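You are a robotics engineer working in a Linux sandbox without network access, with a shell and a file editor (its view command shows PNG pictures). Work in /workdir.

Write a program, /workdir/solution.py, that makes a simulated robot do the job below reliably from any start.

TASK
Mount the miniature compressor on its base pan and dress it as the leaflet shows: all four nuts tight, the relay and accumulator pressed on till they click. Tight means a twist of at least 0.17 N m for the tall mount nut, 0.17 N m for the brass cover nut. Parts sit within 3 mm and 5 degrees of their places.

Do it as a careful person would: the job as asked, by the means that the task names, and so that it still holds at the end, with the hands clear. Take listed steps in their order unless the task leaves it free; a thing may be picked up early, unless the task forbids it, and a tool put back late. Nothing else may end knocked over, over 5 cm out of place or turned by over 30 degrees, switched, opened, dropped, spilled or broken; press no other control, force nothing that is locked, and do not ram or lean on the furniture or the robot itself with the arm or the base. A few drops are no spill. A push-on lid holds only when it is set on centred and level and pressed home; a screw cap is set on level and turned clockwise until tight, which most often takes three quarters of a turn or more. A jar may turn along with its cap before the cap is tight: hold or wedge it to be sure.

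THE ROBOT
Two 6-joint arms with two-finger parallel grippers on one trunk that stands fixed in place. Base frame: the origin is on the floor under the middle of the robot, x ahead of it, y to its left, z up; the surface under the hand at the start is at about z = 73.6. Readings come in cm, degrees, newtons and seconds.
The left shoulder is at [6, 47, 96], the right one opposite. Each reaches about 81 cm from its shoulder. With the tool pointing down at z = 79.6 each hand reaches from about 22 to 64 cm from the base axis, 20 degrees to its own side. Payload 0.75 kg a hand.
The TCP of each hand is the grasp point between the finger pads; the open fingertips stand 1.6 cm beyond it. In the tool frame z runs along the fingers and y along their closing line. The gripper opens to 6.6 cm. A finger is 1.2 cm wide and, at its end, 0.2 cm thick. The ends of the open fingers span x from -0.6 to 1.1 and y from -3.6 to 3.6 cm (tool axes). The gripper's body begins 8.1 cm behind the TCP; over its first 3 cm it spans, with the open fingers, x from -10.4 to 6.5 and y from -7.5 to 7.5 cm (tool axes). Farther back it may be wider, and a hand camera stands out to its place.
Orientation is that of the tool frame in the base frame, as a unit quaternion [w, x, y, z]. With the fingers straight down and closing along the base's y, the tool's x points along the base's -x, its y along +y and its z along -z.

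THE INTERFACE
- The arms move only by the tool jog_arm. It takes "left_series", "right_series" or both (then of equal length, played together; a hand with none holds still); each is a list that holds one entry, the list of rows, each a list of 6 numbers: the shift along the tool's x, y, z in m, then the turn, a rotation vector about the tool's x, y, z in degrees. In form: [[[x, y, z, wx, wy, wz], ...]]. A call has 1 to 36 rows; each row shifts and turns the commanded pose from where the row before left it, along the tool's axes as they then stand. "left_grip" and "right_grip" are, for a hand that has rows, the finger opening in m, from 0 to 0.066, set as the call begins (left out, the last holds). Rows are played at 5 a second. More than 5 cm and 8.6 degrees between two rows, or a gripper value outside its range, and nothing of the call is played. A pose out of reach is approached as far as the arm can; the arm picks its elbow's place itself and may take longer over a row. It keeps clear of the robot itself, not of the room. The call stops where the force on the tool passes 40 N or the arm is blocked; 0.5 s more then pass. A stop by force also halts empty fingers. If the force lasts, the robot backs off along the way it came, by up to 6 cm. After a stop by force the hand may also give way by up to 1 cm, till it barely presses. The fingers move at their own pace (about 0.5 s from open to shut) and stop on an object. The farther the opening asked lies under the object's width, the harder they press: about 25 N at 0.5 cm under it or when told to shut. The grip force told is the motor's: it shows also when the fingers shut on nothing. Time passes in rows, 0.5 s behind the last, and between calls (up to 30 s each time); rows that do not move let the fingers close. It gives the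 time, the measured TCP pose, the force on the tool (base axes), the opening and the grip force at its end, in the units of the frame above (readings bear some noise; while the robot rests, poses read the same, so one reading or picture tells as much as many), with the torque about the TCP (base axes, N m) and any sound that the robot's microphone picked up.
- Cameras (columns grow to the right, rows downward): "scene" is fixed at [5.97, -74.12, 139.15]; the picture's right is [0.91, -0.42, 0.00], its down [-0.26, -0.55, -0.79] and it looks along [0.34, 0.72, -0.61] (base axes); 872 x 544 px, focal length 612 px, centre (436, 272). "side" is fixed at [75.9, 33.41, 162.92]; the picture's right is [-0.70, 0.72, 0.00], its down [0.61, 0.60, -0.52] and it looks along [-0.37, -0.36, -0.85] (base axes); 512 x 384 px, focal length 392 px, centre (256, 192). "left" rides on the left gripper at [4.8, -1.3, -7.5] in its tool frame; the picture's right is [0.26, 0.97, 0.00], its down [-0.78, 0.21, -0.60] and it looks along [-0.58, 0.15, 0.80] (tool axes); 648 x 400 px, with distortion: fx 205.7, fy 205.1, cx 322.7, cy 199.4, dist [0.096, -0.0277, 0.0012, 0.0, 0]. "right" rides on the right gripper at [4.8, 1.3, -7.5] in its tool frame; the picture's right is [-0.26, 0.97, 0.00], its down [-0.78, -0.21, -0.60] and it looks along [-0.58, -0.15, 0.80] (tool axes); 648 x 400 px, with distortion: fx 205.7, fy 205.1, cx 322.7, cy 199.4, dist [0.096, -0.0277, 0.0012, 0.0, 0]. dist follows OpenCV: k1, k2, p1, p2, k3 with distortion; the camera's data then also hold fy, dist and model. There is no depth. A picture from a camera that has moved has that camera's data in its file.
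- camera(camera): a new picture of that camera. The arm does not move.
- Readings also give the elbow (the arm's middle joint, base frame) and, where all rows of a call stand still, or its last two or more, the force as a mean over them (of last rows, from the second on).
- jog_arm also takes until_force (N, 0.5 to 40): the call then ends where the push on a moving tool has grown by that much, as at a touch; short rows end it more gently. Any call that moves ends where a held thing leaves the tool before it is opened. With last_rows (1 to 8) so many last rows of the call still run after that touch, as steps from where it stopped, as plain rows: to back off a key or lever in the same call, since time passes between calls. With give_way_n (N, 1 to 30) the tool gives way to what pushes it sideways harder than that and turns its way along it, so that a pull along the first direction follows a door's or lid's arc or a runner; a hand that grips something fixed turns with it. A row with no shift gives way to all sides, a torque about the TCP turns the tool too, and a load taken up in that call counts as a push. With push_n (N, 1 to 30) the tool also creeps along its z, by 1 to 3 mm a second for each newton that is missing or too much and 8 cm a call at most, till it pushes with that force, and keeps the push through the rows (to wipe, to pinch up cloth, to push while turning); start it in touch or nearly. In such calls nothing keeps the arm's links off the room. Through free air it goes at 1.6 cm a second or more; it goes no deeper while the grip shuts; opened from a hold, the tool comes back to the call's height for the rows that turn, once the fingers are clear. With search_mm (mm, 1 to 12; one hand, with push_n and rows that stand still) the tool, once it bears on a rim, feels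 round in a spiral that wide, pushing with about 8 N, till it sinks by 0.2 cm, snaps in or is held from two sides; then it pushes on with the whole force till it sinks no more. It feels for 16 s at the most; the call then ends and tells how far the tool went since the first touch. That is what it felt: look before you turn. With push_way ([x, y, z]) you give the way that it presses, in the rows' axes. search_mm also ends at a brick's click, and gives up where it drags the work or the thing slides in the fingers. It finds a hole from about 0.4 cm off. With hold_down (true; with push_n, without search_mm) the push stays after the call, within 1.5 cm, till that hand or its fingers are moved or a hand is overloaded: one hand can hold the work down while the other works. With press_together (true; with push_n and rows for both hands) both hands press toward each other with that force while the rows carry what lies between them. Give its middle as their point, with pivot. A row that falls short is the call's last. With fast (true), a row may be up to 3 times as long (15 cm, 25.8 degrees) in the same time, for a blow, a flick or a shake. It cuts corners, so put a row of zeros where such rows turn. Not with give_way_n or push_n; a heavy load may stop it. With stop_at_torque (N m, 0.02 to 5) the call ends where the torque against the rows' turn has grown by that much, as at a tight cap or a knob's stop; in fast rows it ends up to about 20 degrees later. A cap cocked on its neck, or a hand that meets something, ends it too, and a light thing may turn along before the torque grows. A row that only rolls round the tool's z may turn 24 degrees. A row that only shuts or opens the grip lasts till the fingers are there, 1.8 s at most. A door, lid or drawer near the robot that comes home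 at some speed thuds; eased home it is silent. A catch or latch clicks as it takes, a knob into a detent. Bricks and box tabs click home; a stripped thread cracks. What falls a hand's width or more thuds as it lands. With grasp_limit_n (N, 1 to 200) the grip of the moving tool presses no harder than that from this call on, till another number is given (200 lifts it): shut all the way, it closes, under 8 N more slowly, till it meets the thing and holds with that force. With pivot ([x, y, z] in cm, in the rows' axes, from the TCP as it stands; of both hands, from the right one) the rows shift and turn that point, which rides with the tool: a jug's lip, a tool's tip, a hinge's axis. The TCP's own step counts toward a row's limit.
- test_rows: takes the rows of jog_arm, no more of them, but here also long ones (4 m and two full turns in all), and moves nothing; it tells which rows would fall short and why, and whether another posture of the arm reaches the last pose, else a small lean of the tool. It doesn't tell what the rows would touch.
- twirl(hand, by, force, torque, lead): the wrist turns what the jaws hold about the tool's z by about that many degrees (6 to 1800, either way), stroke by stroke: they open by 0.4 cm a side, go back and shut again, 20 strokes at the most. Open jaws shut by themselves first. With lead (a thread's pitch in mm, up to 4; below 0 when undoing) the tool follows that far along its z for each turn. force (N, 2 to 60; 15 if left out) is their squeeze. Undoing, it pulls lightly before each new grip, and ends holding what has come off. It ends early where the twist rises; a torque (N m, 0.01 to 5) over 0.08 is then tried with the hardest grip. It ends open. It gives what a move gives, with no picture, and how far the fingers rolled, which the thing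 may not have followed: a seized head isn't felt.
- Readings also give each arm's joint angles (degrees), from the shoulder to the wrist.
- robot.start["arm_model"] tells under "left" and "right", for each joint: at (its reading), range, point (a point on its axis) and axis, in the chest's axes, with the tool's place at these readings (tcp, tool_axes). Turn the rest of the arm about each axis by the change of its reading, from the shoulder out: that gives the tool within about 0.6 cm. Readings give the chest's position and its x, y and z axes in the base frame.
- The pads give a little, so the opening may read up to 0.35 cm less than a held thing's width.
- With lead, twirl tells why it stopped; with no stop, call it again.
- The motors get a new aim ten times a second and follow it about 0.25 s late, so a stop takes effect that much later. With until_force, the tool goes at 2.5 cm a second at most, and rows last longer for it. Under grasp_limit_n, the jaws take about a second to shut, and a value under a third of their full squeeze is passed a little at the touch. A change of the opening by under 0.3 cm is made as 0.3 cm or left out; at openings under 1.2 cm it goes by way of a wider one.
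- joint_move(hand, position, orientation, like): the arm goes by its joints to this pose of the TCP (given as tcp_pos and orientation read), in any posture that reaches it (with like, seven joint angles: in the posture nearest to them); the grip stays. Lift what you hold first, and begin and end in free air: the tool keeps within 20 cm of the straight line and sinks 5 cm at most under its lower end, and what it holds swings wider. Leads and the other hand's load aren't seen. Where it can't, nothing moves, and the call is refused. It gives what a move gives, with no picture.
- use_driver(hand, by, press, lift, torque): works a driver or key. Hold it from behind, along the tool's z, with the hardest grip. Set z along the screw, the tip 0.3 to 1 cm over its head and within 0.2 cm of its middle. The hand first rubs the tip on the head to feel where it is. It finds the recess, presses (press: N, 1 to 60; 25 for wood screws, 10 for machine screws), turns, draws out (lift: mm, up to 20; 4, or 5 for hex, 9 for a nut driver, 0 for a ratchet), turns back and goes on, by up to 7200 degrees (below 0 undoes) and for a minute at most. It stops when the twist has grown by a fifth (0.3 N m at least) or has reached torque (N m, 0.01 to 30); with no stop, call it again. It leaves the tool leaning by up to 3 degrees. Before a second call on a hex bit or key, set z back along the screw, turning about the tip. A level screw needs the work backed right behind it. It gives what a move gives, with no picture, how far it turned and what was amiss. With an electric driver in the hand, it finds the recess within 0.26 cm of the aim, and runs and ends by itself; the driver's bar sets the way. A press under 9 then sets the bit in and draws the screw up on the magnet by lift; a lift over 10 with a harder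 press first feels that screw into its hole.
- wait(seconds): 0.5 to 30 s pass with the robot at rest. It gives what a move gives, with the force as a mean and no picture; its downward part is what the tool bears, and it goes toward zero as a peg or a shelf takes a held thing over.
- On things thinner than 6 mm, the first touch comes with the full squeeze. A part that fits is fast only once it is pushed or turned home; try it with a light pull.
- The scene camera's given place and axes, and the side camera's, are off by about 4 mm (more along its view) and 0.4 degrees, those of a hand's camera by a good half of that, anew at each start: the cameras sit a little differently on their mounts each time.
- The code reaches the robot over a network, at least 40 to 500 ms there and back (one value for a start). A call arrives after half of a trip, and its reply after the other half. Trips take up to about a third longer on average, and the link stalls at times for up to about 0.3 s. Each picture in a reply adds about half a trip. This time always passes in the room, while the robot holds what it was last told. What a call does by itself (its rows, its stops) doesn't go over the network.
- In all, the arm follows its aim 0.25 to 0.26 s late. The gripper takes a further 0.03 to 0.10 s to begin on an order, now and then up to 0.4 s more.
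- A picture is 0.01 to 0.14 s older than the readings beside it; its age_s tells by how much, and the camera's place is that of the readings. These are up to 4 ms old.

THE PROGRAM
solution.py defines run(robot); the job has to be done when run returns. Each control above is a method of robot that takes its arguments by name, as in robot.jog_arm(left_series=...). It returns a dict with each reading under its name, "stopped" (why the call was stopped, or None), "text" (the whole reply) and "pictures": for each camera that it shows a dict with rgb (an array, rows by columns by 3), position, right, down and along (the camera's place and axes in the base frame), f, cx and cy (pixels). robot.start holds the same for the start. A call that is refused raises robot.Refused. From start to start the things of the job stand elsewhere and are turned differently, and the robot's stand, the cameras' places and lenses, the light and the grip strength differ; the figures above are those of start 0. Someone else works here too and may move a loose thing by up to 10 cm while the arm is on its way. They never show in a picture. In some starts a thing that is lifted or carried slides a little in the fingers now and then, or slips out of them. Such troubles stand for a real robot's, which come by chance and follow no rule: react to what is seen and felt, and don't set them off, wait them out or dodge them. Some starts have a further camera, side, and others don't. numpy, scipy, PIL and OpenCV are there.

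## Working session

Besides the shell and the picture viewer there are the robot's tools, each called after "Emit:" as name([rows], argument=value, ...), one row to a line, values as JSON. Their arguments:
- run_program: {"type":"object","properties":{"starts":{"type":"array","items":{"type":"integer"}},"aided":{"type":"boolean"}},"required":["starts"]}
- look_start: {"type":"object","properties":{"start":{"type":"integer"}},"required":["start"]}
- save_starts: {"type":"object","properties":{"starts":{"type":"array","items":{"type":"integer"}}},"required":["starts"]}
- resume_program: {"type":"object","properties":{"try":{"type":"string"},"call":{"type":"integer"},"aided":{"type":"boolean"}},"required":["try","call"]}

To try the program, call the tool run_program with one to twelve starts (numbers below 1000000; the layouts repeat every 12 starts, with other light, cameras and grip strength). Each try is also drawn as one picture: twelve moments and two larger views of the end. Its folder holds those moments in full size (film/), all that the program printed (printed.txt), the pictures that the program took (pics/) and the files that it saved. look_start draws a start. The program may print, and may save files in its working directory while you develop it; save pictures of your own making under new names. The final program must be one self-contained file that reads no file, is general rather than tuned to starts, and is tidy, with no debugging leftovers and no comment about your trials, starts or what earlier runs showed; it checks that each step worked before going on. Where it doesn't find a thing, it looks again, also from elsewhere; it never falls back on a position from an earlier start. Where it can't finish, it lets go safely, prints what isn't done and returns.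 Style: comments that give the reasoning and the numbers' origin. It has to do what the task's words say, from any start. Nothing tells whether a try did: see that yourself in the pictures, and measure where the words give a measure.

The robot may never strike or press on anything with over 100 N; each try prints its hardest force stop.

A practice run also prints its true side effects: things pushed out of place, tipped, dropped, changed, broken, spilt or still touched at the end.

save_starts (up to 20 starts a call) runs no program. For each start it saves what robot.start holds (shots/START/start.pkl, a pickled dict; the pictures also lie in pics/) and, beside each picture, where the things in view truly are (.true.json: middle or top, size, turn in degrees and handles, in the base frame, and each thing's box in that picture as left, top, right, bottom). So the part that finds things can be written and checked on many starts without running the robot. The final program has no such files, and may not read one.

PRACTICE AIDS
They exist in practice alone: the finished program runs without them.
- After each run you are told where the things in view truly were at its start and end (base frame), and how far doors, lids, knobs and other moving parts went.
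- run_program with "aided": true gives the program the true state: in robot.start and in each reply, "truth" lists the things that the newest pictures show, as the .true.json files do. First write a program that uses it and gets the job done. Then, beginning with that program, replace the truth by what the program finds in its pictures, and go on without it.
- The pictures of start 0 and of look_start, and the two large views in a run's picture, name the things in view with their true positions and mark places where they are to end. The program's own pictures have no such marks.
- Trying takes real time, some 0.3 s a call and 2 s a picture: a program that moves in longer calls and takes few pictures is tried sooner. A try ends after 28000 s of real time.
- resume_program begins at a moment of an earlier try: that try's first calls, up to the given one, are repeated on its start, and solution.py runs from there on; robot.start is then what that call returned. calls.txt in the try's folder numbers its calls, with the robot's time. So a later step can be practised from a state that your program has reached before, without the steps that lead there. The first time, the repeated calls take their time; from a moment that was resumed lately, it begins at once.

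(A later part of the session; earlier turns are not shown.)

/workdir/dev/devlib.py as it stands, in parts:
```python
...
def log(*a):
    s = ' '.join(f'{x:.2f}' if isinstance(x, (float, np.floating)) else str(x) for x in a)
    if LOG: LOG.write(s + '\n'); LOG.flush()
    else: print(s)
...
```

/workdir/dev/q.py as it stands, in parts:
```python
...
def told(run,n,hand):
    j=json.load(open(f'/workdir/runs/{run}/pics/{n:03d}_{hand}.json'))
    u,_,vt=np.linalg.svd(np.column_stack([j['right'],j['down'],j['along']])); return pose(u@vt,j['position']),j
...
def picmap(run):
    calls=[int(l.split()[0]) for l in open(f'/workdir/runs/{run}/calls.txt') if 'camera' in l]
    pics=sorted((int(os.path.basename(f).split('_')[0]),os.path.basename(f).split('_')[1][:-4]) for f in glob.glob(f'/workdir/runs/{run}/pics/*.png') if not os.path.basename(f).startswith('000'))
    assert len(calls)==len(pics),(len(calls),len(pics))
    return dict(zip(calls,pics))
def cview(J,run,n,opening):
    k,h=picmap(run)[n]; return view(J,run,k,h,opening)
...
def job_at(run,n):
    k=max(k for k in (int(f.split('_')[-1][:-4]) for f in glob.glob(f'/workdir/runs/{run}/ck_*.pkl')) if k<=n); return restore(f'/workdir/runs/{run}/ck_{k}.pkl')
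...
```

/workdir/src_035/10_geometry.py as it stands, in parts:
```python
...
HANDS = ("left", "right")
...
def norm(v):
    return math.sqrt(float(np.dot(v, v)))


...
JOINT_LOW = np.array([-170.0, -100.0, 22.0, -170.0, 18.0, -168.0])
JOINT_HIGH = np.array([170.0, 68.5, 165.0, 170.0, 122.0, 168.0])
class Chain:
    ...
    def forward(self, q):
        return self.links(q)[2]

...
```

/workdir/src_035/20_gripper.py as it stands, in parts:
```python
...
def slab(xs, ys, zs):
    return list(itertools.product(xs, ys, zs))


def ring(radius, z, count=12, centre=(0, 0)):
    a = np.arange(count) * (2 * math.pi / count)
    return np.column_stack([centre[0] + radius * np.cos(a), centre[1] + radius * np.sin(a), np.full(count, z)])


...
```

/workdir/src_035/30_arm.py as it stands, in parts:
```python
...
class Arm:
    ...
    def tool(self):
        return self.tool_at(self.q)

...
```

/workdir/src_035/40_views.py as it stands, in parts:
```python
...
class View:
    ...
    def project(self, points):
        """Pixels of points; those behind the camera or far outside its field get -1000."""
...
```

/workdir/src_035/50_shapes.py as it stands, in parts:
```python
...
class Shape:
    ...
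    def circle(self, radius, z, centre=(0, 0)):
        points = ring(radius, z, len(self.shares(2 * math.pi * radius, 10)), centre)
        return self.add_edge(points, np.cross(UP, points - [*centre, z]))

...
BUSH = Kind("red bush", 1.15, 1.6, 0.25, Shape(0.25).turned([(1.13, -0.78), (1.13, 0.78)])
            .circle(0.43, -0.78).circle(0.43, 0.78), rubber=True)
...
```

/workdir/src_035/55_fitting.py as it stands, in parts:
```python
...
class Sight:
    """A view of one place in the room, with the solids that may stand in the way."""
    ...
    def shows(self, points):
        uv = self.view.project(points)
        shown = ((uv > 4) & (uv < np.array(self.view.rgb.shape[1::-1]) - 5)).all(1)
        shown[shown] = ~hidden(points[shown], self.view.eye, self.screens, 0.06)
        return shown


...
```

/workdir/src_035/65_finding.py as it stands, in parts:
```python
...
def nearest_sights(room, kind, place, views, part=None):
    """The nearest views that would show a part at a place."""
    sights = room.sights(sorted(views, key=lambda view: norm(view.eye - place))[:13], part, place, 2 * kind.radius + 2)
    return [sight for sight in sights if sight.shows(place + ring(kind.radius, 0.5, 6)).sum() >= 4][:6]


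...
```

View /workdir/v/a.png

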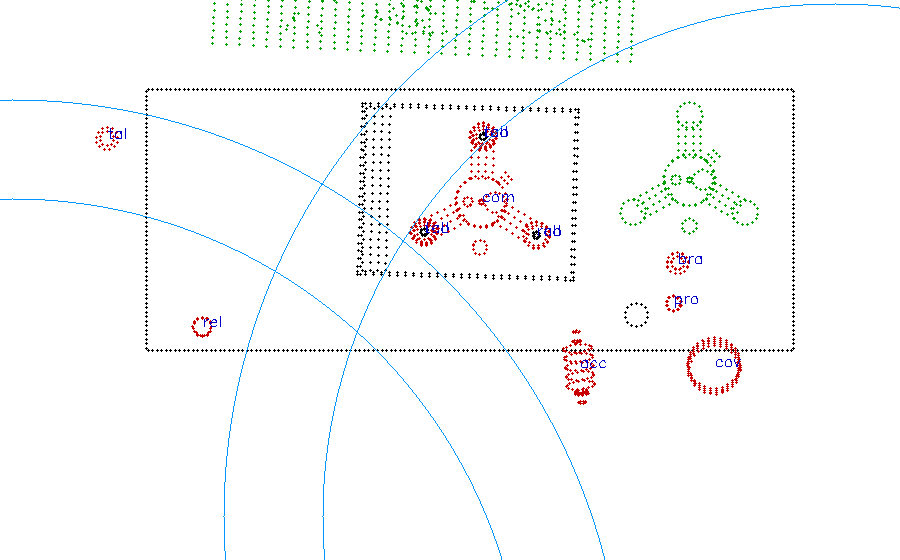

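```bash
cd /workdir/dev; cat > tmpb.py <<'E'
from q import *
run='035_start55'; J=job_at(run,54); R=J.room; R.parts=[]
V=[cview(J,run,n,6.6) for n in picmap(run) if n<=54][-24:]
print('   ',list(range(54,-55,-6)))
for x in range(20,80,4): print(x,[len(nearest_sights(R,BUSH,np.array([x,y,77.]),V)) for y in range(54,-55,-6)])
ims=[]
for v in V[:12] if V[0].arm.hand=='right' else V[12:]:
    im=v.rgb[...,::-1].copy()
    for c in ([27.1,-16.2,76.4],[23.1,-45.1,76.9],[22.9,-36.3,75.9]): cv2.circle(im,tuple(int(x) for x in np.clip(v.project(np.array([c]))[0],-999,999)),14,(0,255,255),1)
    ims.append(cv2.resize(im,(486,300))); print(v.eye,v.tool[:3,3])
cv2.imwrite('/workdir/v/a.png',np.vstack([np.hstack(ims[i:i+4]) for i in range(0,12,4)]))
E
python3 tmpb.py
```

```text
    [54, 48, 42, 36, 30, 24, 18, 12, 6, 0, -6, -12, -18, -24, -30, -36, -42, -48, -54]
20 [0, 0, 1, 1, 2, 3, 4, 4, 4, 0, 2, 4, 4, 3, 2, 2, 1, 0, 0]
24 [2, 0, 0, 2, 3, 4, 4, 4, 4, 1, 2, 4, 4, 6, 3, 3, 2, 1, 1]
28 [3, 2, 2, 3, 4, 4, 6, 5, 2, 2, 2, 4, 6, 6, 4, 3, 2, 3, 3]
32 [3, 3, 3, 4, 5, 6, 5, 6, 5, 4, 6, 6, 5, 6, 5, 4, 3, 3, 3]
36 [3, 3, 3, 3, 5, 6, 6, 6, 6, 4, 6, 6, 6, 6, 5, 4, 3, 3, 3]
40 [3, 3, 4, 4, 6, 6, 6, 6, 6, 5, 6, 6, 6, 6, 6, 4, 4, 3, 3]
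44 [5, 5, 4, 4, 6, 6, 6, 6, 6, 5, 5, 6, 6, 6, 6, 5, 5, 4, 5]
48 [6, 6, 6, 6, 6, 6, 6, 6, 6, 4, 5, 6, 6, 6, 6, 6, 6, 6, 6]
52 [6, 6, 6, 6, 6, 6, 6, 6, 6, 5, 4, 6, 6, 6, 6, 6, 6, 6, 6]
56 [6, 4, 6, 6, 6, 6, 6, 6, 6, 6, 0, 6, 6, 6, 6, 6, 6, 6, 6]
60 [4, 5, 6, 6, 6, 6, 6, 6, 6, 6, 0, 6, 6, 6, 6, 6, 6, 6, 5]
64 [4, 5, 5, 6, 6, 6, 6, 6, 6, 6, 2, 6, 6, 6, 6, 6, 6, 5, 4]
68 [4, 5, 5, 6, 6, 6, 6, 6, 6, 6, 6, 6, 6, 6, 6, 6, 6, 5, 5]
72 [5, 5, 5, 6, 6, 6, 4, 5, 6, 5, 6, 5, 4, 6, 6, 6, 6, 5, 5]
76 [5, 5, 5, 6, 6, 6, 4, 5, 6, 4, 3, 4, 4, 4, 6, 6, 6, 6, 5]
[ 36.53 -48.86 107.77] [ 43.67 -48.27 102.21]
[ 46.21 -44.62 108.5 ] [ 52.1  -47.02 102.04]
[ 29.79 -33.06 111.47] [ 35.39 -33.85 104.39]
[ 39.2  -29.95 106.33] [ 42.8  -31.84  98.23]
[ 39.79 -14.18 109.18] [ 39.71 -21.21 103.47]
[ 35.02  -7.11 106.77] [38.85 -7.18 98.55]
[ 29.81  -8.7  112.39] [ 35.06 -10.88 105.33]
[ 32.43 -13.57 103.17] [ 39.58 -13.81  97.61]
[ 40.05 -29.75 107.28] [ 39.92 -23.97 100.3 ]
[ 40.26 -15.6  110.72] [ 41.55  -9.74 103.93]
[ 39.26 -20.07 106.46] [ 40.19 -21.21  97.52]
[ 37.56 -29.25 108.88] [ 36.4  -24.73 101.11]
```

View /workdir/v/a.png

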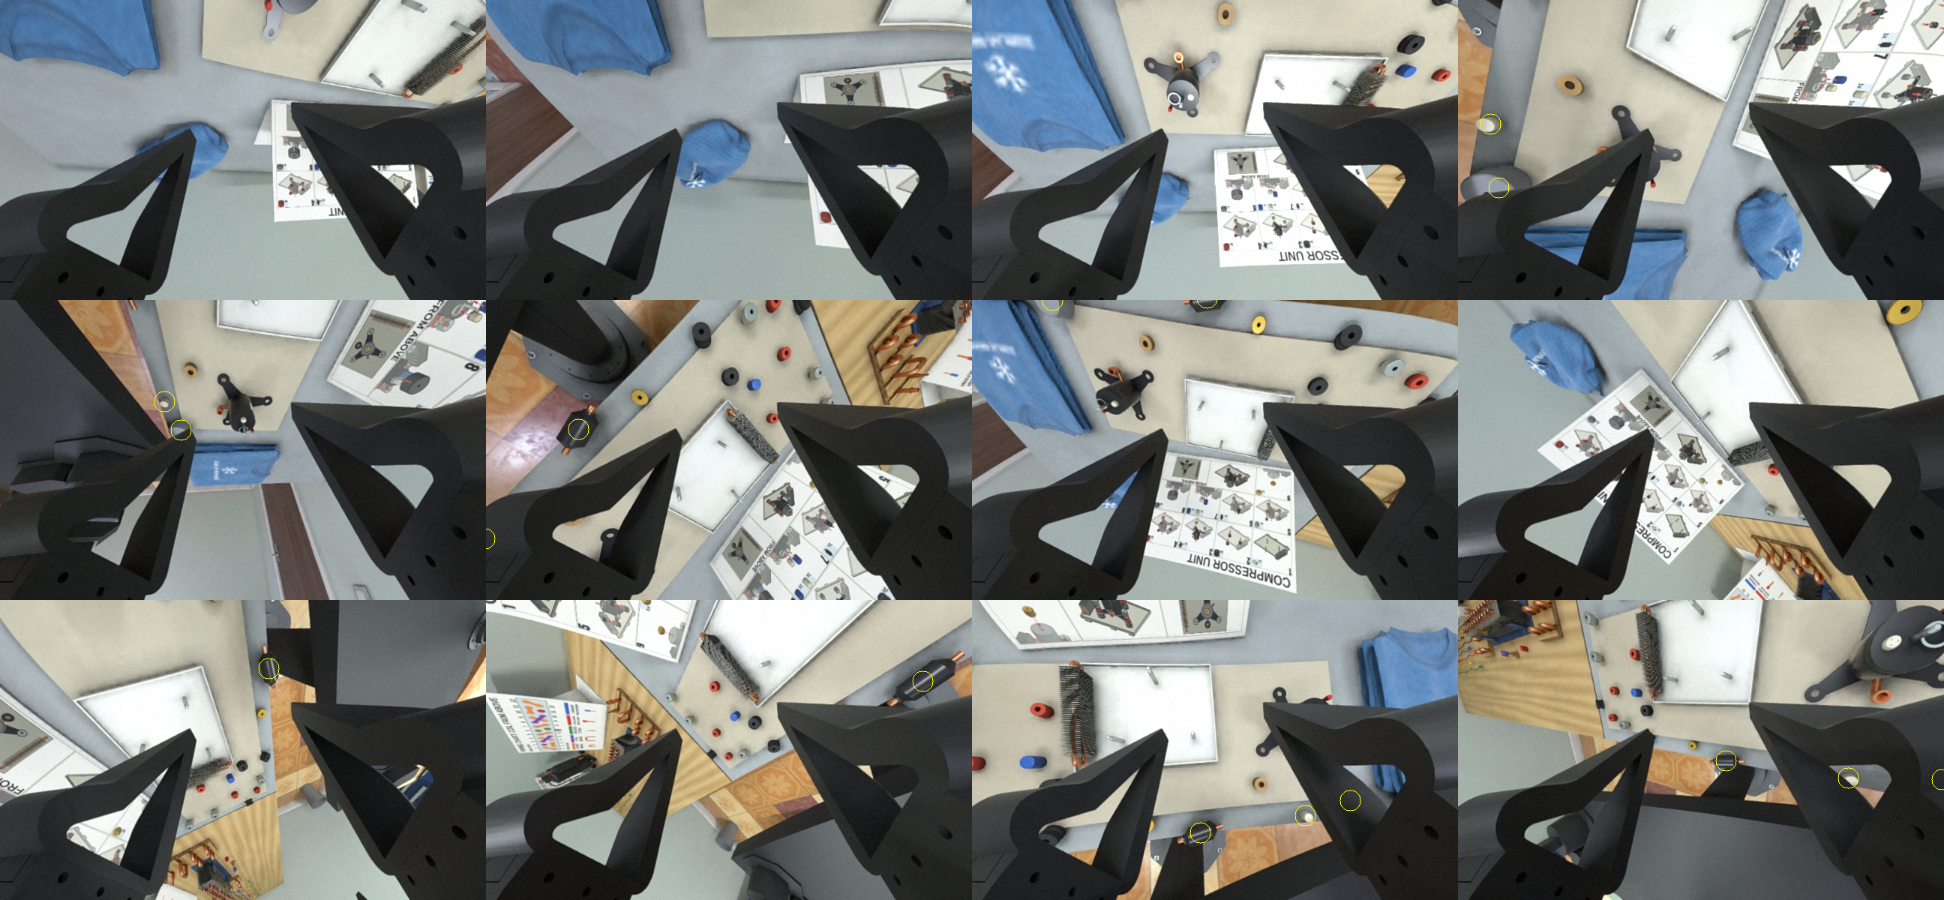

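```bash
cd /workdir/dev; sed -n 1,60p ../src/40_views.py; cat > tmpb.py <<'E'
from q import *
run='035_start55'; J=job_at(run,54); R=J.room; R.parts=[]; R.pan=None
V=[cview(J,run,n,6.6) for n in picmap(run) if n<=54][-24:]
arm=J.arms[HANDS.index('right')]; k,h=[x for n,x in picmap(run).items() if x[1]=='right'][0]; T,j=told(run,k,h); j['rgb']=V[0].rgb; arm.opening=6.6
G=np.array(slab(range(19,45,3),range(-55,1,3),[76.]))
def cov(v):
    s=Sight(v,None,None,[]); return np.all([s.shows(G+d) for d in ring(2.,0,4)],axis=0)*np.clip((45-np.linalg.norm(G-v.eye,axis=1))/12,0,1)
base=sum(cov(v) for v in V); rng=np.random.default_rng(0); C=[]
while len(C)<700:
    q=rng.uniform([-10,-30,80,-20,50,-155],[55,10,125,20,105,155]).round(); Tt=arm.chain.forward(q)
    if 98<Tt[2,3]<103 and Tt[0,3]>27 and Tt[2,2]<-0.85 and np.minimum(q-JOINT_LOW,JOINT_HIGH-q).min()>8: C.append((q,cov(View(arm,j,Tt@arm.mount)),Tt[:3,3]))
f=lambda c:np.log(0.5+np.minimum(c,6)).mean()
ch=[0,1,2]
for it in range(9):
    rest=base+sum(C[c][1] for i,c in enumerate(ch) if i!=it%3); ch[it%3]=max(range(len(C)),key=lambda c:f(rest+C[c][1]))
for c in ch: print(C[c][0],C[c][2])
print((base+sum(C[c][1] for c in ch)).reshape(9,-1).round().astype(int)); print(base.reshape(9,-1).round().astype(int)); print(JOINT_LOW,JOINT_HIGH)
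E
python3 tmpb.py
```

```text
# ---------------------------------------------------------------------------------------------
# Pictures from the hand cameras, and the arms' calibration from them.
# ---------------------------------------------------------------------------------------------

class View:
    def __init__(self, arm, picture, told):
        self.arm, self.told, self.opening = arm, told, arm.opening
        self.rgb = np.ascontiguousarray(picture["rgb"], np.uint8)
        self.focal = np.array([picture["f"], picture.get("fy", picture["f"])], float)
        # The given centre counts from the picture's corner, array indices from a pixel's middle.
        self.centre = np.array([picture["cx"], picture["cy"]], float) - 0.5
        self.dist = np.array(picture.get("dist", np.zeros(5)), float)
        self.locate()

    def locate(self):
        """Place the camera by the arm's present calibration."""
        self.q = self.arm.chain.solve(self.told @ inverse(self.arm.mount))
        self.tool = self.arm.tool_at(self.q)
        self.camera = self.arm.camera_at(self.q)
        self.eye = self.camera[:3, 3]

    def project(self, points):
        """Pixels of points; those behind the camera or far outside its field get -1000."""
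        c = (np.asarray(points, float) - self.eye) @ self.camera[:3, :3]
        depth = np.maximum(c[..., 2], 1e-3)
        x, y = c[..., 0] / depth, c[..., 1] / depth
        r2 = x * x + y * y
        k1, k2, p1, p2, k3 = self.dist
        radial = 1 + r2 * (k1 + r2 * (k2 + r2 * k3))
        uv = np.stack([x * radial + 2 * p1 * x * y + p2 * (r2 + 2 * x * x),
                       y * radial + 2 * p2 * x * y + p1 * (r2 + 2 * y * y)], axis=-1) * self.focal + self.centre
        return np.where((r2 < 3.2)[..., None], uv, -1000.0)

    def colours(self, uv):
        """The picture's colours at a two-dimensional array of pixels."""
        return cv2.remap(self.rgb, uv.astype(np.float32), None, cv2.INTER_LINEAR,
                         borderMode=cv2.BORDER_REPLICATE).astype(np.float32)

    def slopes(self, pixels):
        """Pixels as x / z and y / z in the camera's frame."""
        K = np.array([[self.focal[0], 0, self.centre[0]], [0, self.focal[1], self.centre[1]], [0, 0, 1]])
        return cv2.undistortPointsIter(np.asarray(pixels, float).reshape(-1, 1, 2), K, self.dist,
                                       None, None, (3, 30, 1e-8)).reshape(-1, 2)

    def free_mask(self, margin=4):
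        """The pixels that the hand's own fingers leave free."""
        mask = np.ones(self.rgb.shape[:2], np.uint8)
        share = np.linspace(0, 1, 25)[:, None, None, None]
        for finger in gripper(self.opening)[:2]:
            corners = apply(self.tool, finger.corners)
            uv = self.project((share * corners[:, None] + (1 - share) * corners).reshape(-1, 3))
            cv2.fillConvexPoly(mask, cv2.convexHull(uv[uv[:, 0] > -999].round().astype(np.int32)), 0)
        return cv2.erode(mask, np.ones((2 * margin + 1,) * 2, np.uint8), borderValue=0)


class Features:
    """The small SIFT features of a view, and their matches with those of other views."""

    def __init__(self, view):
        # The square root brings out the pattern of the dim floor.
[  1.  -5. 114.  11.  96.   6.] [ 29.29 -42.8   98.88]
[ 18.  -5. 114.  -4.  99. -66.] [ 27.66 -41.41  99.05]
[ 30. -11. 120.   4.  50. 145.] [ 36.35 -28.25  98.21]
[[2 2 2 2 2 2 2 2 2 2 3 3 2 2 1 2 1 0 0]
 [2 2 2 2 3 3 3 3 3 3 3 4 4 4 3 3 2 1 0]
 [1 2 2 3 3 4 4 5 4 4 4 5 5 4 4 3 2 2 2]
 [1 1 2 3 3 3 4 5 4 3 4 5 6 5 4 4 2 3 2]
 [1 3 3 3 3 3 4 4 5 5 6 5 5 6 5 4 3 3 3]
 [1 3 3 3 3 3 3 4 5 6 7 6 6 5 5 5 6 5 4]
 [2 3 3 3 3 3 3 3 5 6 6 6 5 6 6 6 5 4 4]
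 [2 2 2 3 3 4 4 3 5 6 6 6 6 7 6 5 5 4 3]
 [2 2 2 2 2 2 3 4 6 6 7 7 7 6 5 5 4 4 4]]
[[0 0 0 0 0 0 0 1 1 1 2 2 2 2 1 1 1 0 0]
 [0 0 0 0 0 1 0 1 1 1 1 3 3 3 3 2 1 1 0]
 [0 0 0 0 0 1 1 2 2 2 2 4 3 3 3 3 2 1 2]
 [0 0 0 0 0 0 1 2 3 3 3 3 4 3 3 3 2 2 2]
 [0 0 1 1 1 1 2 2 3 3 4 3 4 5 4 3 3 2 3]
 [0 0 0 1 1 1 1 3 4 4 5 4 4 4 4 4 5 5 4]
 [0 0 0 1 1 1 1 2 4 5 5 4 4 5 5 5 5 4 4]
 [0 0 0 0 1 2 2 2 4 5 5 5 5 6 5 5 5 4 3]
 [0 0 0 0 1 2 2 3 5 5 6 6 6 5 5 5 4 4 4]]
[-170. -100.   22. -170.   18. -168.] [170.   68.5 165.  170.  122.  168. ]
```

```bash
cd /workdir && ls && wc -l src/* && cat src/10* src/20* src/30*
```

```text
dev
lg
lq
mk
mont.py
mx
pics
rep.py
runs
shots
showtrue.py
sm
snaps.py
solution.py
src
src_026
src_029
src_032
src_033
src_034
src_035
start0
tw
v
   158 src/10_geometry.py
    71 src/20_gripper.py
   279 src/30_arm.py
   183 src/40_views.py
   197 src/50_shapes.py
   151 src/55_fitting.py
   177 src/60_room.py
   259 src/65_finding.py
   458 src/70_hands.py
   572 src/80_assembly.py
  2505 total
import functools
import itertools
import math
import re

import cv2
import numpy as np
from scipy import ndimage, spatial

HANDS = ("left", "right")
OTHER = {"left": "right", "right": "left"}
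UP = np.array([0.0, 0.0, 1.0])


class Trouble(Exception):
    """A step did not work out; the caller looks again and retries, or gives the job up."""


# ---------------------------------------------------------------------------------------------
# Rigid geometry. Lengths are cm, angles degrees, poses 4 x 4 matrices in the base frame.
# ---------------------------------------------------------------------------------------------

def rot_x(deg):
    c, s = math.cos(math.radians(deg)), math.sin(math.radians(deg))
    return np.array([[1, 0, 0], [0, c, -s], [0, s, c]])


def rot_y(deg):
    c, s = math.cos(math.radians(deg)), math.sin(math.radians(deg))
    return np.array([[c, 0, s], [0, 1, 0], [-s, 0, c]])


def rot_z(deg):
    c, s = math.cos(math.radians(deg)), math.sin(math.radians(deg))
    return np.array([[c, -s, 0], [s, c, 0], [0, 0, 1]])


def rot(vector):
    """The rotation matrix of a rotation vector."""
    return cv2.Rodrigues(np.radians(np.asarray(vector, float)))[0]


def rotvec(R):
    """The rotation vector of a rotation matrix."""
    v = np.array([R[2, 1] - R[1, 2], R[0, 2] - R[2, 0], R[1, 0] - R[0, 1]]) / 2
    sine, cosine = norm(v), (R[0, 0] + R[1, 1] + R[2, 2] - 1) / 2
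    if sine < 1e-9:
        return np.degrees(v if cosine > 0 else cv2.Rodrigues(np.array(R[:3, :3]))[0].ravel())
    return v * (math.degrees(math.atan2(sine, cosine)) / sine)


def pose(R=None, p=(0, 0, 0)):
    T = np.eye(4)
    if R is not None:
        T[:3, :3] = R
    T[:3, 3] = p
    return T


def inverse(T):
    return pose(T[:3, :3].T, -T[:3, :3].T @ T[:3, 3])


def apply(T, points):
    return np.asarray(points, float) @ T[:3, :3].T + T[:3, 3]


def shifted(T, by):
    return pose(T[:3, :3], T[:3, 3] + by)


def between(A, B, t):
    """The pose a share t of the way from A to B."""
    turn = rotvec(A[:3, :3].T @ B[:3, :3])
    return pose(A[:3, :3] @ rot(turn * t), A[:3, 3] + t * (B[:3, 3] - A[:3, 3]))


def norm(v):
    return math.sqrt(float(np.dot(v, v)))


def unit(v):
    v = np.asarray(v, float)
    return v / np.maximum(np.linalg.norm(v, axis=-1, keepdims=True), 1e-12)


def angle(a, b):
    return math.degrees(math.acos(np.clip(np.dot(unit(a), unit(b)), -1, 1)))


def wrap(deg):
    return (deg + 180) % 360 - 180


def heading(v):
    return math.degrees(math.atan2(v[1], v[0]))


def swing(a, b):
    """The least rotation that takes direction a to direction b."""
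    axis = np.cross(a, b)
    if norm(axis) < 1e-9:
        axis = np.cross(a, [1, 0, 0] if abs(a[0]) < 0.9 else [0, 1, 0])
    return rot(unit(axis) * angle(a, b))


# ---------------------------------------------------------------------------------------------
# Kinematics. The link lengths and joint ranges are those of robot.start["arm_model"]; the
# third of its seven joints is fixed and left out here.
# ---------------------------------------------------------------------------------------------

MIRROR = {"left": -1.0, "right": 1.0}
UPPER_ARM = np.array([5.955, 0.0, 30.0])
FOREARM = 30.0
WRIST_TO_TCP = 19.97
# A few degrees inside the ranges. The elbow is straight at 11 degrees and is kept bent; so is the
# wrist, since the forearm spins where that is straight.
JOINT_LOW = np.array([-170.0, -100.0, 22.0, -170.0, 18.0, -168.0])
JOINT_HIGH = np.array([170.0, 68.5, 165.0, 170.0, 122.0, 168.0])


class Chain:
    """Forward and inverse kinematics of one arm, whose three wrist axes meet in a point."""

    def __init__(self, hand, shoulder):
        self.sign, self.shoulder = MIRROR[hand], np.asarray(shoulder, float)

    def links(self, q):
        """The elbow, the wrist and the tool pose at the joint angles q."""
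        R = rot_z(self.sign * q[0]) @ rot_y(q[1])
        elbow = self.shoulder + R @ UPPER_ARM
        R = R @ rot_y(q[2])
        wrist = elbow + FOREARM * R[:, 2]
        R = R @ rot_z(self.sign * q[3]) @ rot_y(q[4]) @ rot_z(self.sign * q[5])
        return elbow, wrist, pose(R, wrist + WRIST_TO_TCP * R[:, 2])

    def forward(self, q):
        return self.links(q)[2]

    def solve(self, T, flipped=False):
        """The joint angles for a tool pose, with the wrist bent one way or (flipped) the
        other. Toward a pose out of reach the arm is stretched straight."""
        w = T[:3, 3] - WRIST_TO_TCP * T[:3, 2] - self.shoulder
        upper, crank = norm(UPPER_ARM), math.degrees(math.atan2(UPPER_ARM[0], UPPER_ARM[2]))
        cosine = (np.dot(w, w) - upper ** 2 - FOREARM ** 2) / (2 * upper * FOREARM)
        bend = math.acos(max(-1.0, min(1.0, cosine)))
        waist = heading(w)
        shoulder = math.degrees(math.atan2(math.hypot(w[0], w[1]), w[2])
                                - math.atan2(FOREARM * math.sin(bend), upper + FOREARM * math.cos(bend))) - crank
        elbow = math.degrees(bend) + crank
        M = (rot_z(waist) @ rot_y(shoulder + elbow)).T @ T[:3, :3]
        pitch = math.degrees(math.acos(max(-1.0, min(1.0, M[2, 2]))))
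        twist, roll = heading(M[:2, 2]), heading((-M[2, 0], M[2, 1]))
        if flipped:
            twist, pitch, roll = wrap(twist + 180), -pitch, wrap(roll + 180)
        return np.array([self.sign * waist, shoulder, elbow, self.sign * twist, pitch, self.sign * roll])


# ---------------------------------------------------------------------------------------------
# Convex bodies, and the gripper as a set of them.
# ---------------------------------------------------------------------------------------------

class Solid:
    """A convex body: its corners, and its faces as rows (outward normal, offset)."""

    def __init__(self, corners, faces=None):
        self.corners = np.asarray(corners, float)
        if faces is None:
            faces = np.unique(spatial.ConvexHull(self.corners).equations.round(4), axis=0)
        self.faces = faces

    def middle(self):
        return self.corners.mean(0)

    def radius(self):
        return np.linalg.norm(self.corners - self.middle, axis=1).max()

    def at(self, T):
        return Solid(apply(T, self.corners), self.faces @ inverse(T))


def slab(xs, ys, zs):
    return list(itertools.product(xs, ys, zs))


def ring(radius, z, count=12, centre=(0, 0)):
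    a = np.arange(count) * (2 * math.pi / count)
    return np.column_stack([centre[0] + radius * np.cos(a), centre[1] + radius * np.sin(a), np.full(count, z)])


def stacked(solids):
    """The faces of several solids in one array, and the row at which each solid begins."""
    return np.vstack([s.faces for s in solids]), np.cumsum([0] + [len(s.faces) for s in solids[:-1]])


def distances(solids, points):
    """For each solid, about how far the nearest of the points is from it."""
    faces, firsts = stacked(solids)
    return np.maximum.reduceat(faces[:, :3] @ points.T + faces[:, 3:], firsts).min(1, initial=20)


FULLY_OPEN = 6.6
FINGERTIP = 1.6
PAD = np.array([0.32, 0.0, 1.15])    # where the fingers take hold, in the tool frame


@functools.lru_cache(maxsize=None)
def gripper_solids(opening_mm):
    """The gripper in the tool frame, fingers first. The sizes are the robot's data, filled in
    from pictures of one hand taken by the other."""
    solids = []
    for side in (-1, 1):
        def across(*ys):
            return [side * (opening_mm / 20 + y) for y in ys]
        solids.append(Solid(slab((-0.2, 0.85), across(0, 0.2), [FINGERTIP])
                            + slab((-2.75, 2.85), across(0.5, 3.05), (-4.8, -7.3))))
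    solids.append(Solid(slab((-4.0, 3.3), (-7.5, 7.5), (-7.3, -11))))      # slide
    solids.append(Solid(slab((3.3, 6.5), (-2.3, 2.3), (-7.1, -10))))       # hand camera
    solids.append(Solid(slab((-12.0, -4.0), (-2.4, 2.4), (-9.6, -15))))    # bracket opposite it
    solids.append(Solid(np.vstack([ring(4.2, -10, 8), ring(4.2, -23, 8)])))  # wrist
    return solids


def gripper(opening):
    return gripper_solids(round(10 * opening))


# ---------------------------------------------------------------------------------------------
# One arm: its readings, their calibration, and moves that allow for its soft joints.
# ---------------------------------------------------------------------------------------------

# The unknown errors of an arm, with the spread to be expected of each: joint zeros, sag of four
# joints under gravity, the base's shift and lean, the hand camera's turn and shift on its mount.
ERROR_SPREAD = np.array([3.0] * 6 + [0.3] * 4 + [0.3] * 3 + [0.2] * 2 + [0.25] * 3 + [0.3] * 3)
# Measured on the arms in free air: a joint's command leads its reading by its gravity load times
# the first figure, and by the second (friction) in the way it last moved.
GRAVITY_LEAD = np.array([0.0, -1.16, -0.5, -0.4, -0.2, 0.0])
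FRICTION_LEAD = np.array([0.08, 0.88, 0.42, 0.12, 0.24, 0.12])
# N m per radian, from how the force readings grow with a joint's lag.
STIFFNESS = np.array([63.0, 260.0, 270.0, 80.0, 100.0, 9.0])
# A row may be 5 cm and 8.6 degrees long, a pure roll 24 degrees.
ROW_SHIFT, ROW_TURN, ROW_ROLL = 4.5, 8.2, 23.0
FULL_GRIP = 200    # the value that lifts the limit on the grip


def gravity_loads(q):
    """The share of its greatest gravity load that each joint bears."""
    upper, fore, twist, pitch = np.radians([q[1] + 11, q[1] + q[2], q[3], q[4]])
    return np.array([0, 0.6 * (math.sin(upper) + math.sin(fore)), math.sin(fore),
                     -math.sin(pitch) * math.sin(fore) * math.sin(twist),
                     math.cos(pitch) * math.sin(fore) * math.cos(twist) + math.sin(pitch) * math.cos(fore), 0])


def row_count(A, B, shift=ROW_SHIFT, turn=ROW_TURN):
    D = inverse(A) @ B
    return max(1, math.ceil(norm(D[:3, 3]) / shift), math.ceil(norm(rotvec(D)) / turn))


def eased(count):
    """Shares of a way for count full rows, with shorter ones at the ends so that nothing swings."""
    steps = np.array([0.5] + [1.0] * (count - 1) + [0.4, 0.1])
    return np.cumsum(steps) / steps.sum()


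class Arm:
    def __init__(self, robot, hand):
        self.robot, self.hand = robot, hand
        self.chain = Chain(hand, [6, -47 * MIRROR[hand], 96])
        self.mounts, self.clicked = [], False
        self.set_errors(np.zeros(len(ERROR_SPREAD)))
        self.note(robot.start)
        self.command = self.q.copy()
        self.command_known = False
        self.way, self.trim = np.zeros(6), np.zeros(6)
        self.held, self.hold, self.taken_from, self.depth_error = None, None, None, 0.0

    # Readings

    def note(self, reply):
        """The tool's pose is told more finely than the joint angles, so these are taken from it."""
        w, *xyz = reply[self.hand + "_orientation"]
        R = spatial.transform.Rotation.from_quat([*xyz, w]).as_matrix()
        flipped = reply[self.hand + "_joint angles"][5] < 0
        self.q = self.chain.solve(pose(R, reply[self.hand + "_tcp_pos"]), flipped)
        self.opening = reply[self.hand + "_gripper_width"]
        self.force = np.array(reply[self.hand + "_force"], float)
        self.moment = np.array(reply[self.hand + "_moment"], float)
        self.clicked |= bool(re.search("heard.*(snap|click)", reply["text"]))
        self.stopped = bool(reply["stopped"]) or "out of reach" in reply["text"]

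    def set_errors(self, errors):
        self.errors = errors
        shoulder = self.chain.shoulder
        self.base = pose(rot([*errors[13:15], 0]), shoulder + errors[10:13]) @ pose(None, -shoulder)
        self.mount_error = pose(rot(errors[15:18]), errors[18:21])

    def joint_errors(self, q):
        """What the joints truly stand beyond their readings q."""
        return self.errors[:6] + gravity_loads(q) * [0, *self.errors[6:10], 0]

    def tool_at(self, q):
        return self.base @ self.chain.forward(q + self.joint_errors(q))

    def camera_at(self, q):
        return self.tool_at(q) @ self.mount @ self.mount_error

    @property
    def tool(self):
        return self.tool_at(self.q)

    @property
    def weight(self):
        return self.held.kind.weight if self.held else 0.0

    def joints_for(self, T):
        """The readings at which the tool truly stands at T."""
        q = self.chain.solve(inverse(self.base) @ T)
        return q - self.joint_errors(q - self.errors[:6])

    def jacobian(self, q, point):
        """How a point of the tool shifts (cm) and the tool turns with a degree of each joint."""
        T = self.chain.forward(q)
        moved = [self.chain.forward(q + step) for step in 1e-3 * np.eye(6)]
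        return np.array([[*(apply(U, point) - apply(T, point)), *rotvec(U[:3, :3] @ T[:3, :3].T)] for U in moved]).T / 1e-3

    def lead_for(self, q, point, force, moment=(0, 0, 0)):
        """How far the joints' commands must lead for a point of the tool to exert a force."""
        J = self.jacobian(q, point)
        return np.degrees((np.degrees(J[:3].T @ force) / 100 + J[3:].T @ moment) / STIFFNESS)

    def overreach(self, T):
        """How much too far out the tool is for the shoulder to raise the compressor. That joint's motor
        stalls with the middle of hand and load 53 cm from it; beyond, it can still hold and lower them."""
        return max(0.0, norm((apply(T, [0, 0, -6]) - self.chain.shoulder)[:2]) - 51.5)

    def holding(self, q):
        """The command that holds the arm at the readings q, with what it carries."""
        command = q + GRAVITY_LEAD * gravity_loads(q) + self.trim
        return command + self.lead_for(q, PAD, self.weight * UP) if self.weight else command

    def look(self):
        """A picture from this hand's camera."""
        picture = self.robot.camera(camera=self.hand)["pictures"][self.hand]
        u, _, vt = np.linalg.svd(np.column_stack([picture["right"], picture["down"], picture["along"]]))
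        told = pose(u @ vt, picture["position"])
        if len(self.mounts) < 12:
            # Readings are rounded, so the camera's nominal mount is a mean over the first pictures.
            self.mounts.append(inverse(self.chain.forward(self.q)) @ told)
            self.mount = np.mean(self.mounts, axis=0)
        return View(self, picture, told)

    # Moves

    def send(self, rows, opening=None, **options):
        """Play rows, in as many calls as it takes. It ends early where the robot stops a call."""
        if opening is not None:
            options[self.hand + "_grip"] = min(0.066, max(0.0, opening / 100))
        for first in range(0, len(rows), 36):
            self.note(self.robot.jog_arm(**{self.hand + "_series": [rows[first:first + 36]]}, **options))
            if self.stopped or "push_n" in options:
                stopped = self.stopped
                self.regain_command()
                self.stopped = stopped
                break

    def play(self, commands, **options):
        """Send joint commands as rows."""
        rows, T = [], self.chain.forward(self.command)
        for q in commands:
            start, end = T, self.chain.forward(q)
            count = row_count(start, end)
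            for i in range(1, count + 1):
                before, T = T, between(start, end, i / count)
                step = inverse(before) @ T
                rows.append(np.concatenate([step[:3, 3] / 100, rotvec(step)]).round(7).tolist())
        self.command = np.array(commands[-1])
        self.send(rows, **options)

    def roll(self, by, pace=ROW_ROLL, still=0, **options):
        """Turn about the tool's z, clockwise as the wrist sees it, and then keep still for some rows."""
        count = max(1, math.ceil(abs(by) / pace))
        self.command[5] += by * MIRROR[self.hand]
        self.send([[0.0] * 5 + [float(by / count)]] * count + [[0.0] * 6] * still, **options)

    def restate(self, q):
        """Rows are relative, so they carry any error in the command on; a joint move sets it anew."""
        T = self.chain.forward(q)
        x, y, z, w = spatial.transform.Rotation.from_matrix(T[:3, :3]).as_quat().tolist()
        self.command = np.array(q, float)
        try:
            self.note(self.robot.joint_move(hand=self.hand, position=T[:3, 3].tolist(), orientation=[w, x, y, z],
                                            like=np.insert(q, 2, 0.0).tolist()))
            self.command_known = not self.stopped
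        except self.robot.Refused:
            self.command_known = False

    def regain_command(self):
        """Stay put. The robot moves the command by itself at a stop, in a push, and where it leads far."""
        self.way[:] = 0
        self.restate(self.holding(self.q))

    def without_shoulder(self, q, last):
        """The joints that give q's height and lean without raising the shoulder, and so farther out."""
        T = self.tool_at(q)
        for shift in np.arange(0, 20, 0.05):
            q = self.joints_for(shifted(T, shift * unit((T[:3, 3] - self.chain.shoulder) * [1, 1, 0])))
            if q[1] >= last[1]:
                break
        return q

    def follow(self, goals, free=True, **options):
        """Pass through these joint readings. Each joint's command leads by what gravity and
        friction take; part of what a move through free air still misses is added to the next."""
        last, commands = self.q, []
        for q in goals:
            if self.weight and q[1] < last[1] and self.overreach(self.tool_at(last)) > 1.2:
                q = self.without_shoulder(q, last)
            self.way = np.clip(self.way + (q - last) / 0.2, -1, 1)
            last = q
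            commands.append(self.holding(q) + FRICTION_LEAD * (1 + self.weight / 16) * self.way)
        self.play(commands, **options)
        if free and not self.stopped:
            if not self.command_known or np.abs(last - self.q + self.trim).max() > 1.3:
                log("   WATCHDOG", last - self.q, self.trim)
                self.restate(self.command)
            self.trim = np.clip(self.trim + 0.4 * (last - self.q), -1.2, 1.2)

    def glide(self, T, pace=1.0, start=None, **options):
        """Go straight to T, by pace cm a row."""
        start = self.tool if start is None else start
        shares = eased(row_count(start, T, pace, min(ROW_TURN, 5 * pace)))
        self.follow([self.joints_for(between(start, T, t)) for t in shares], **options)

    def lift(self, height):
        """Rise straight up. A load holds the soft joints back, so the aim goes on by what is missing."""
        start, aim = self.tool, 0.0
        while self.miss(start)[2] < height - 0.4 and aim < height + 2.5:
            before, aim = aim, aim + height - self.miss(start)[2]
            self.glide(shifted(start, aim * UP), 0.5, shifted(start, before * UP), free=False)
            if self.stopped:
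                break

    def miss(self, T, point=PAD):
        return apply(self.tool, point) - apply(T, point)

    def nudge(self, shift, point):
        """A small level step, made by waist and wrist alone: shoulder and elbow stick."""
        J = self.jacobian(self.q, point) * np.array([[10, 10, 0, 1, 1, 1]]).T
        change = np.zeros(6)
        change[[0, 3, 4, 5]] = np.linalg.lstsq(J[:, [0, 3, 4, 5]], [*(10 * shift[:2]), 0, 0, 0, 0], rcond=None)[0]
        self.trim += 0.5 * change
        self.play([self.command + change])

    def settle(self, T, point=PAD, within=0.06, within_height=0.2):
        """Correct in free air until the given point of the tool is where T has it. A move
        scatters by 0.7 mm sideways and 2 mm in height, so this takes a few tries. Returns
        whether it came near at least."""
        for _ in range(10):
            miss = self.miss(T, point)
            if self.borne() > 7:
                break
            if abs(miss[2]) > within_height:
                self.glide(T, 0.4)
            elif norm(miss[:2]) > within:
                self.nudge(-0.9 * miss, point)
            else:
                break
        return norm(self.miss(T, point)) < 0.3 + within_height

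    def pause(self, rows=3, **options):
        self.send([[0.0] * 6] * rows, **options)

    def set_opening(self, opening):
        self.pause(4, opening=opening)

    def squeeze(self, force=FULL_GRIP):
        self.pause(4 if force == FULL_GRIP else 6, opening=0.0, grasp_limit_n=force)

    # Moves in touch

    def rest(self, T=None, point=PAD, push=0.0):
        """Aim at T without a lead for friction, so that nothing creeps, and let a point of the tool
        press straight down. Merely aiming lower would also push sideways, as the joints give unevenly."""
        q = self.q if T is None else self.joints_for(T)
        goal = self.holding(q) + self.lead_for(q, point, -push * UP)
        self.way[:] = 0
        self.play([self.command + share * (goal - self.command) for share in (0.4, 0.8, 1, 1)])

    def press(self, T, point, push):
        """Press down on what the tool touches, on the plumb line through T."""
        self.rest(shifted(T, self.miss(T, point)[2] * UP), point, push)

    def borne(self):
        """The force with which something bears the tool. Friction alone reads as up to 4 N."""
        return self.force[2] + self.weight

    def lower(self, T, point, lowest):
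        """Sink along the plumb line through T till something bears the tool, or till it has passed
        the lowest height. Returns the height above T."""
        aim = self.miss(T, point)[2]
        while aim > lowest - 0.8 and self.miss(T, point)[2] > lowest and self.borne() < 5.5:
            step = min(0.4, self.miss(T, point)[2] - lowest + 0.15)
            self.follow([self.joints_for(shifted(T, (aim - share * step) * UP)) for share in (0.4, 0.75, 1)], free=False)
            aim -= step
            log("    lower", aim, self.miss(T, point), self.force)
        return self.miss(T, point)[2]
```

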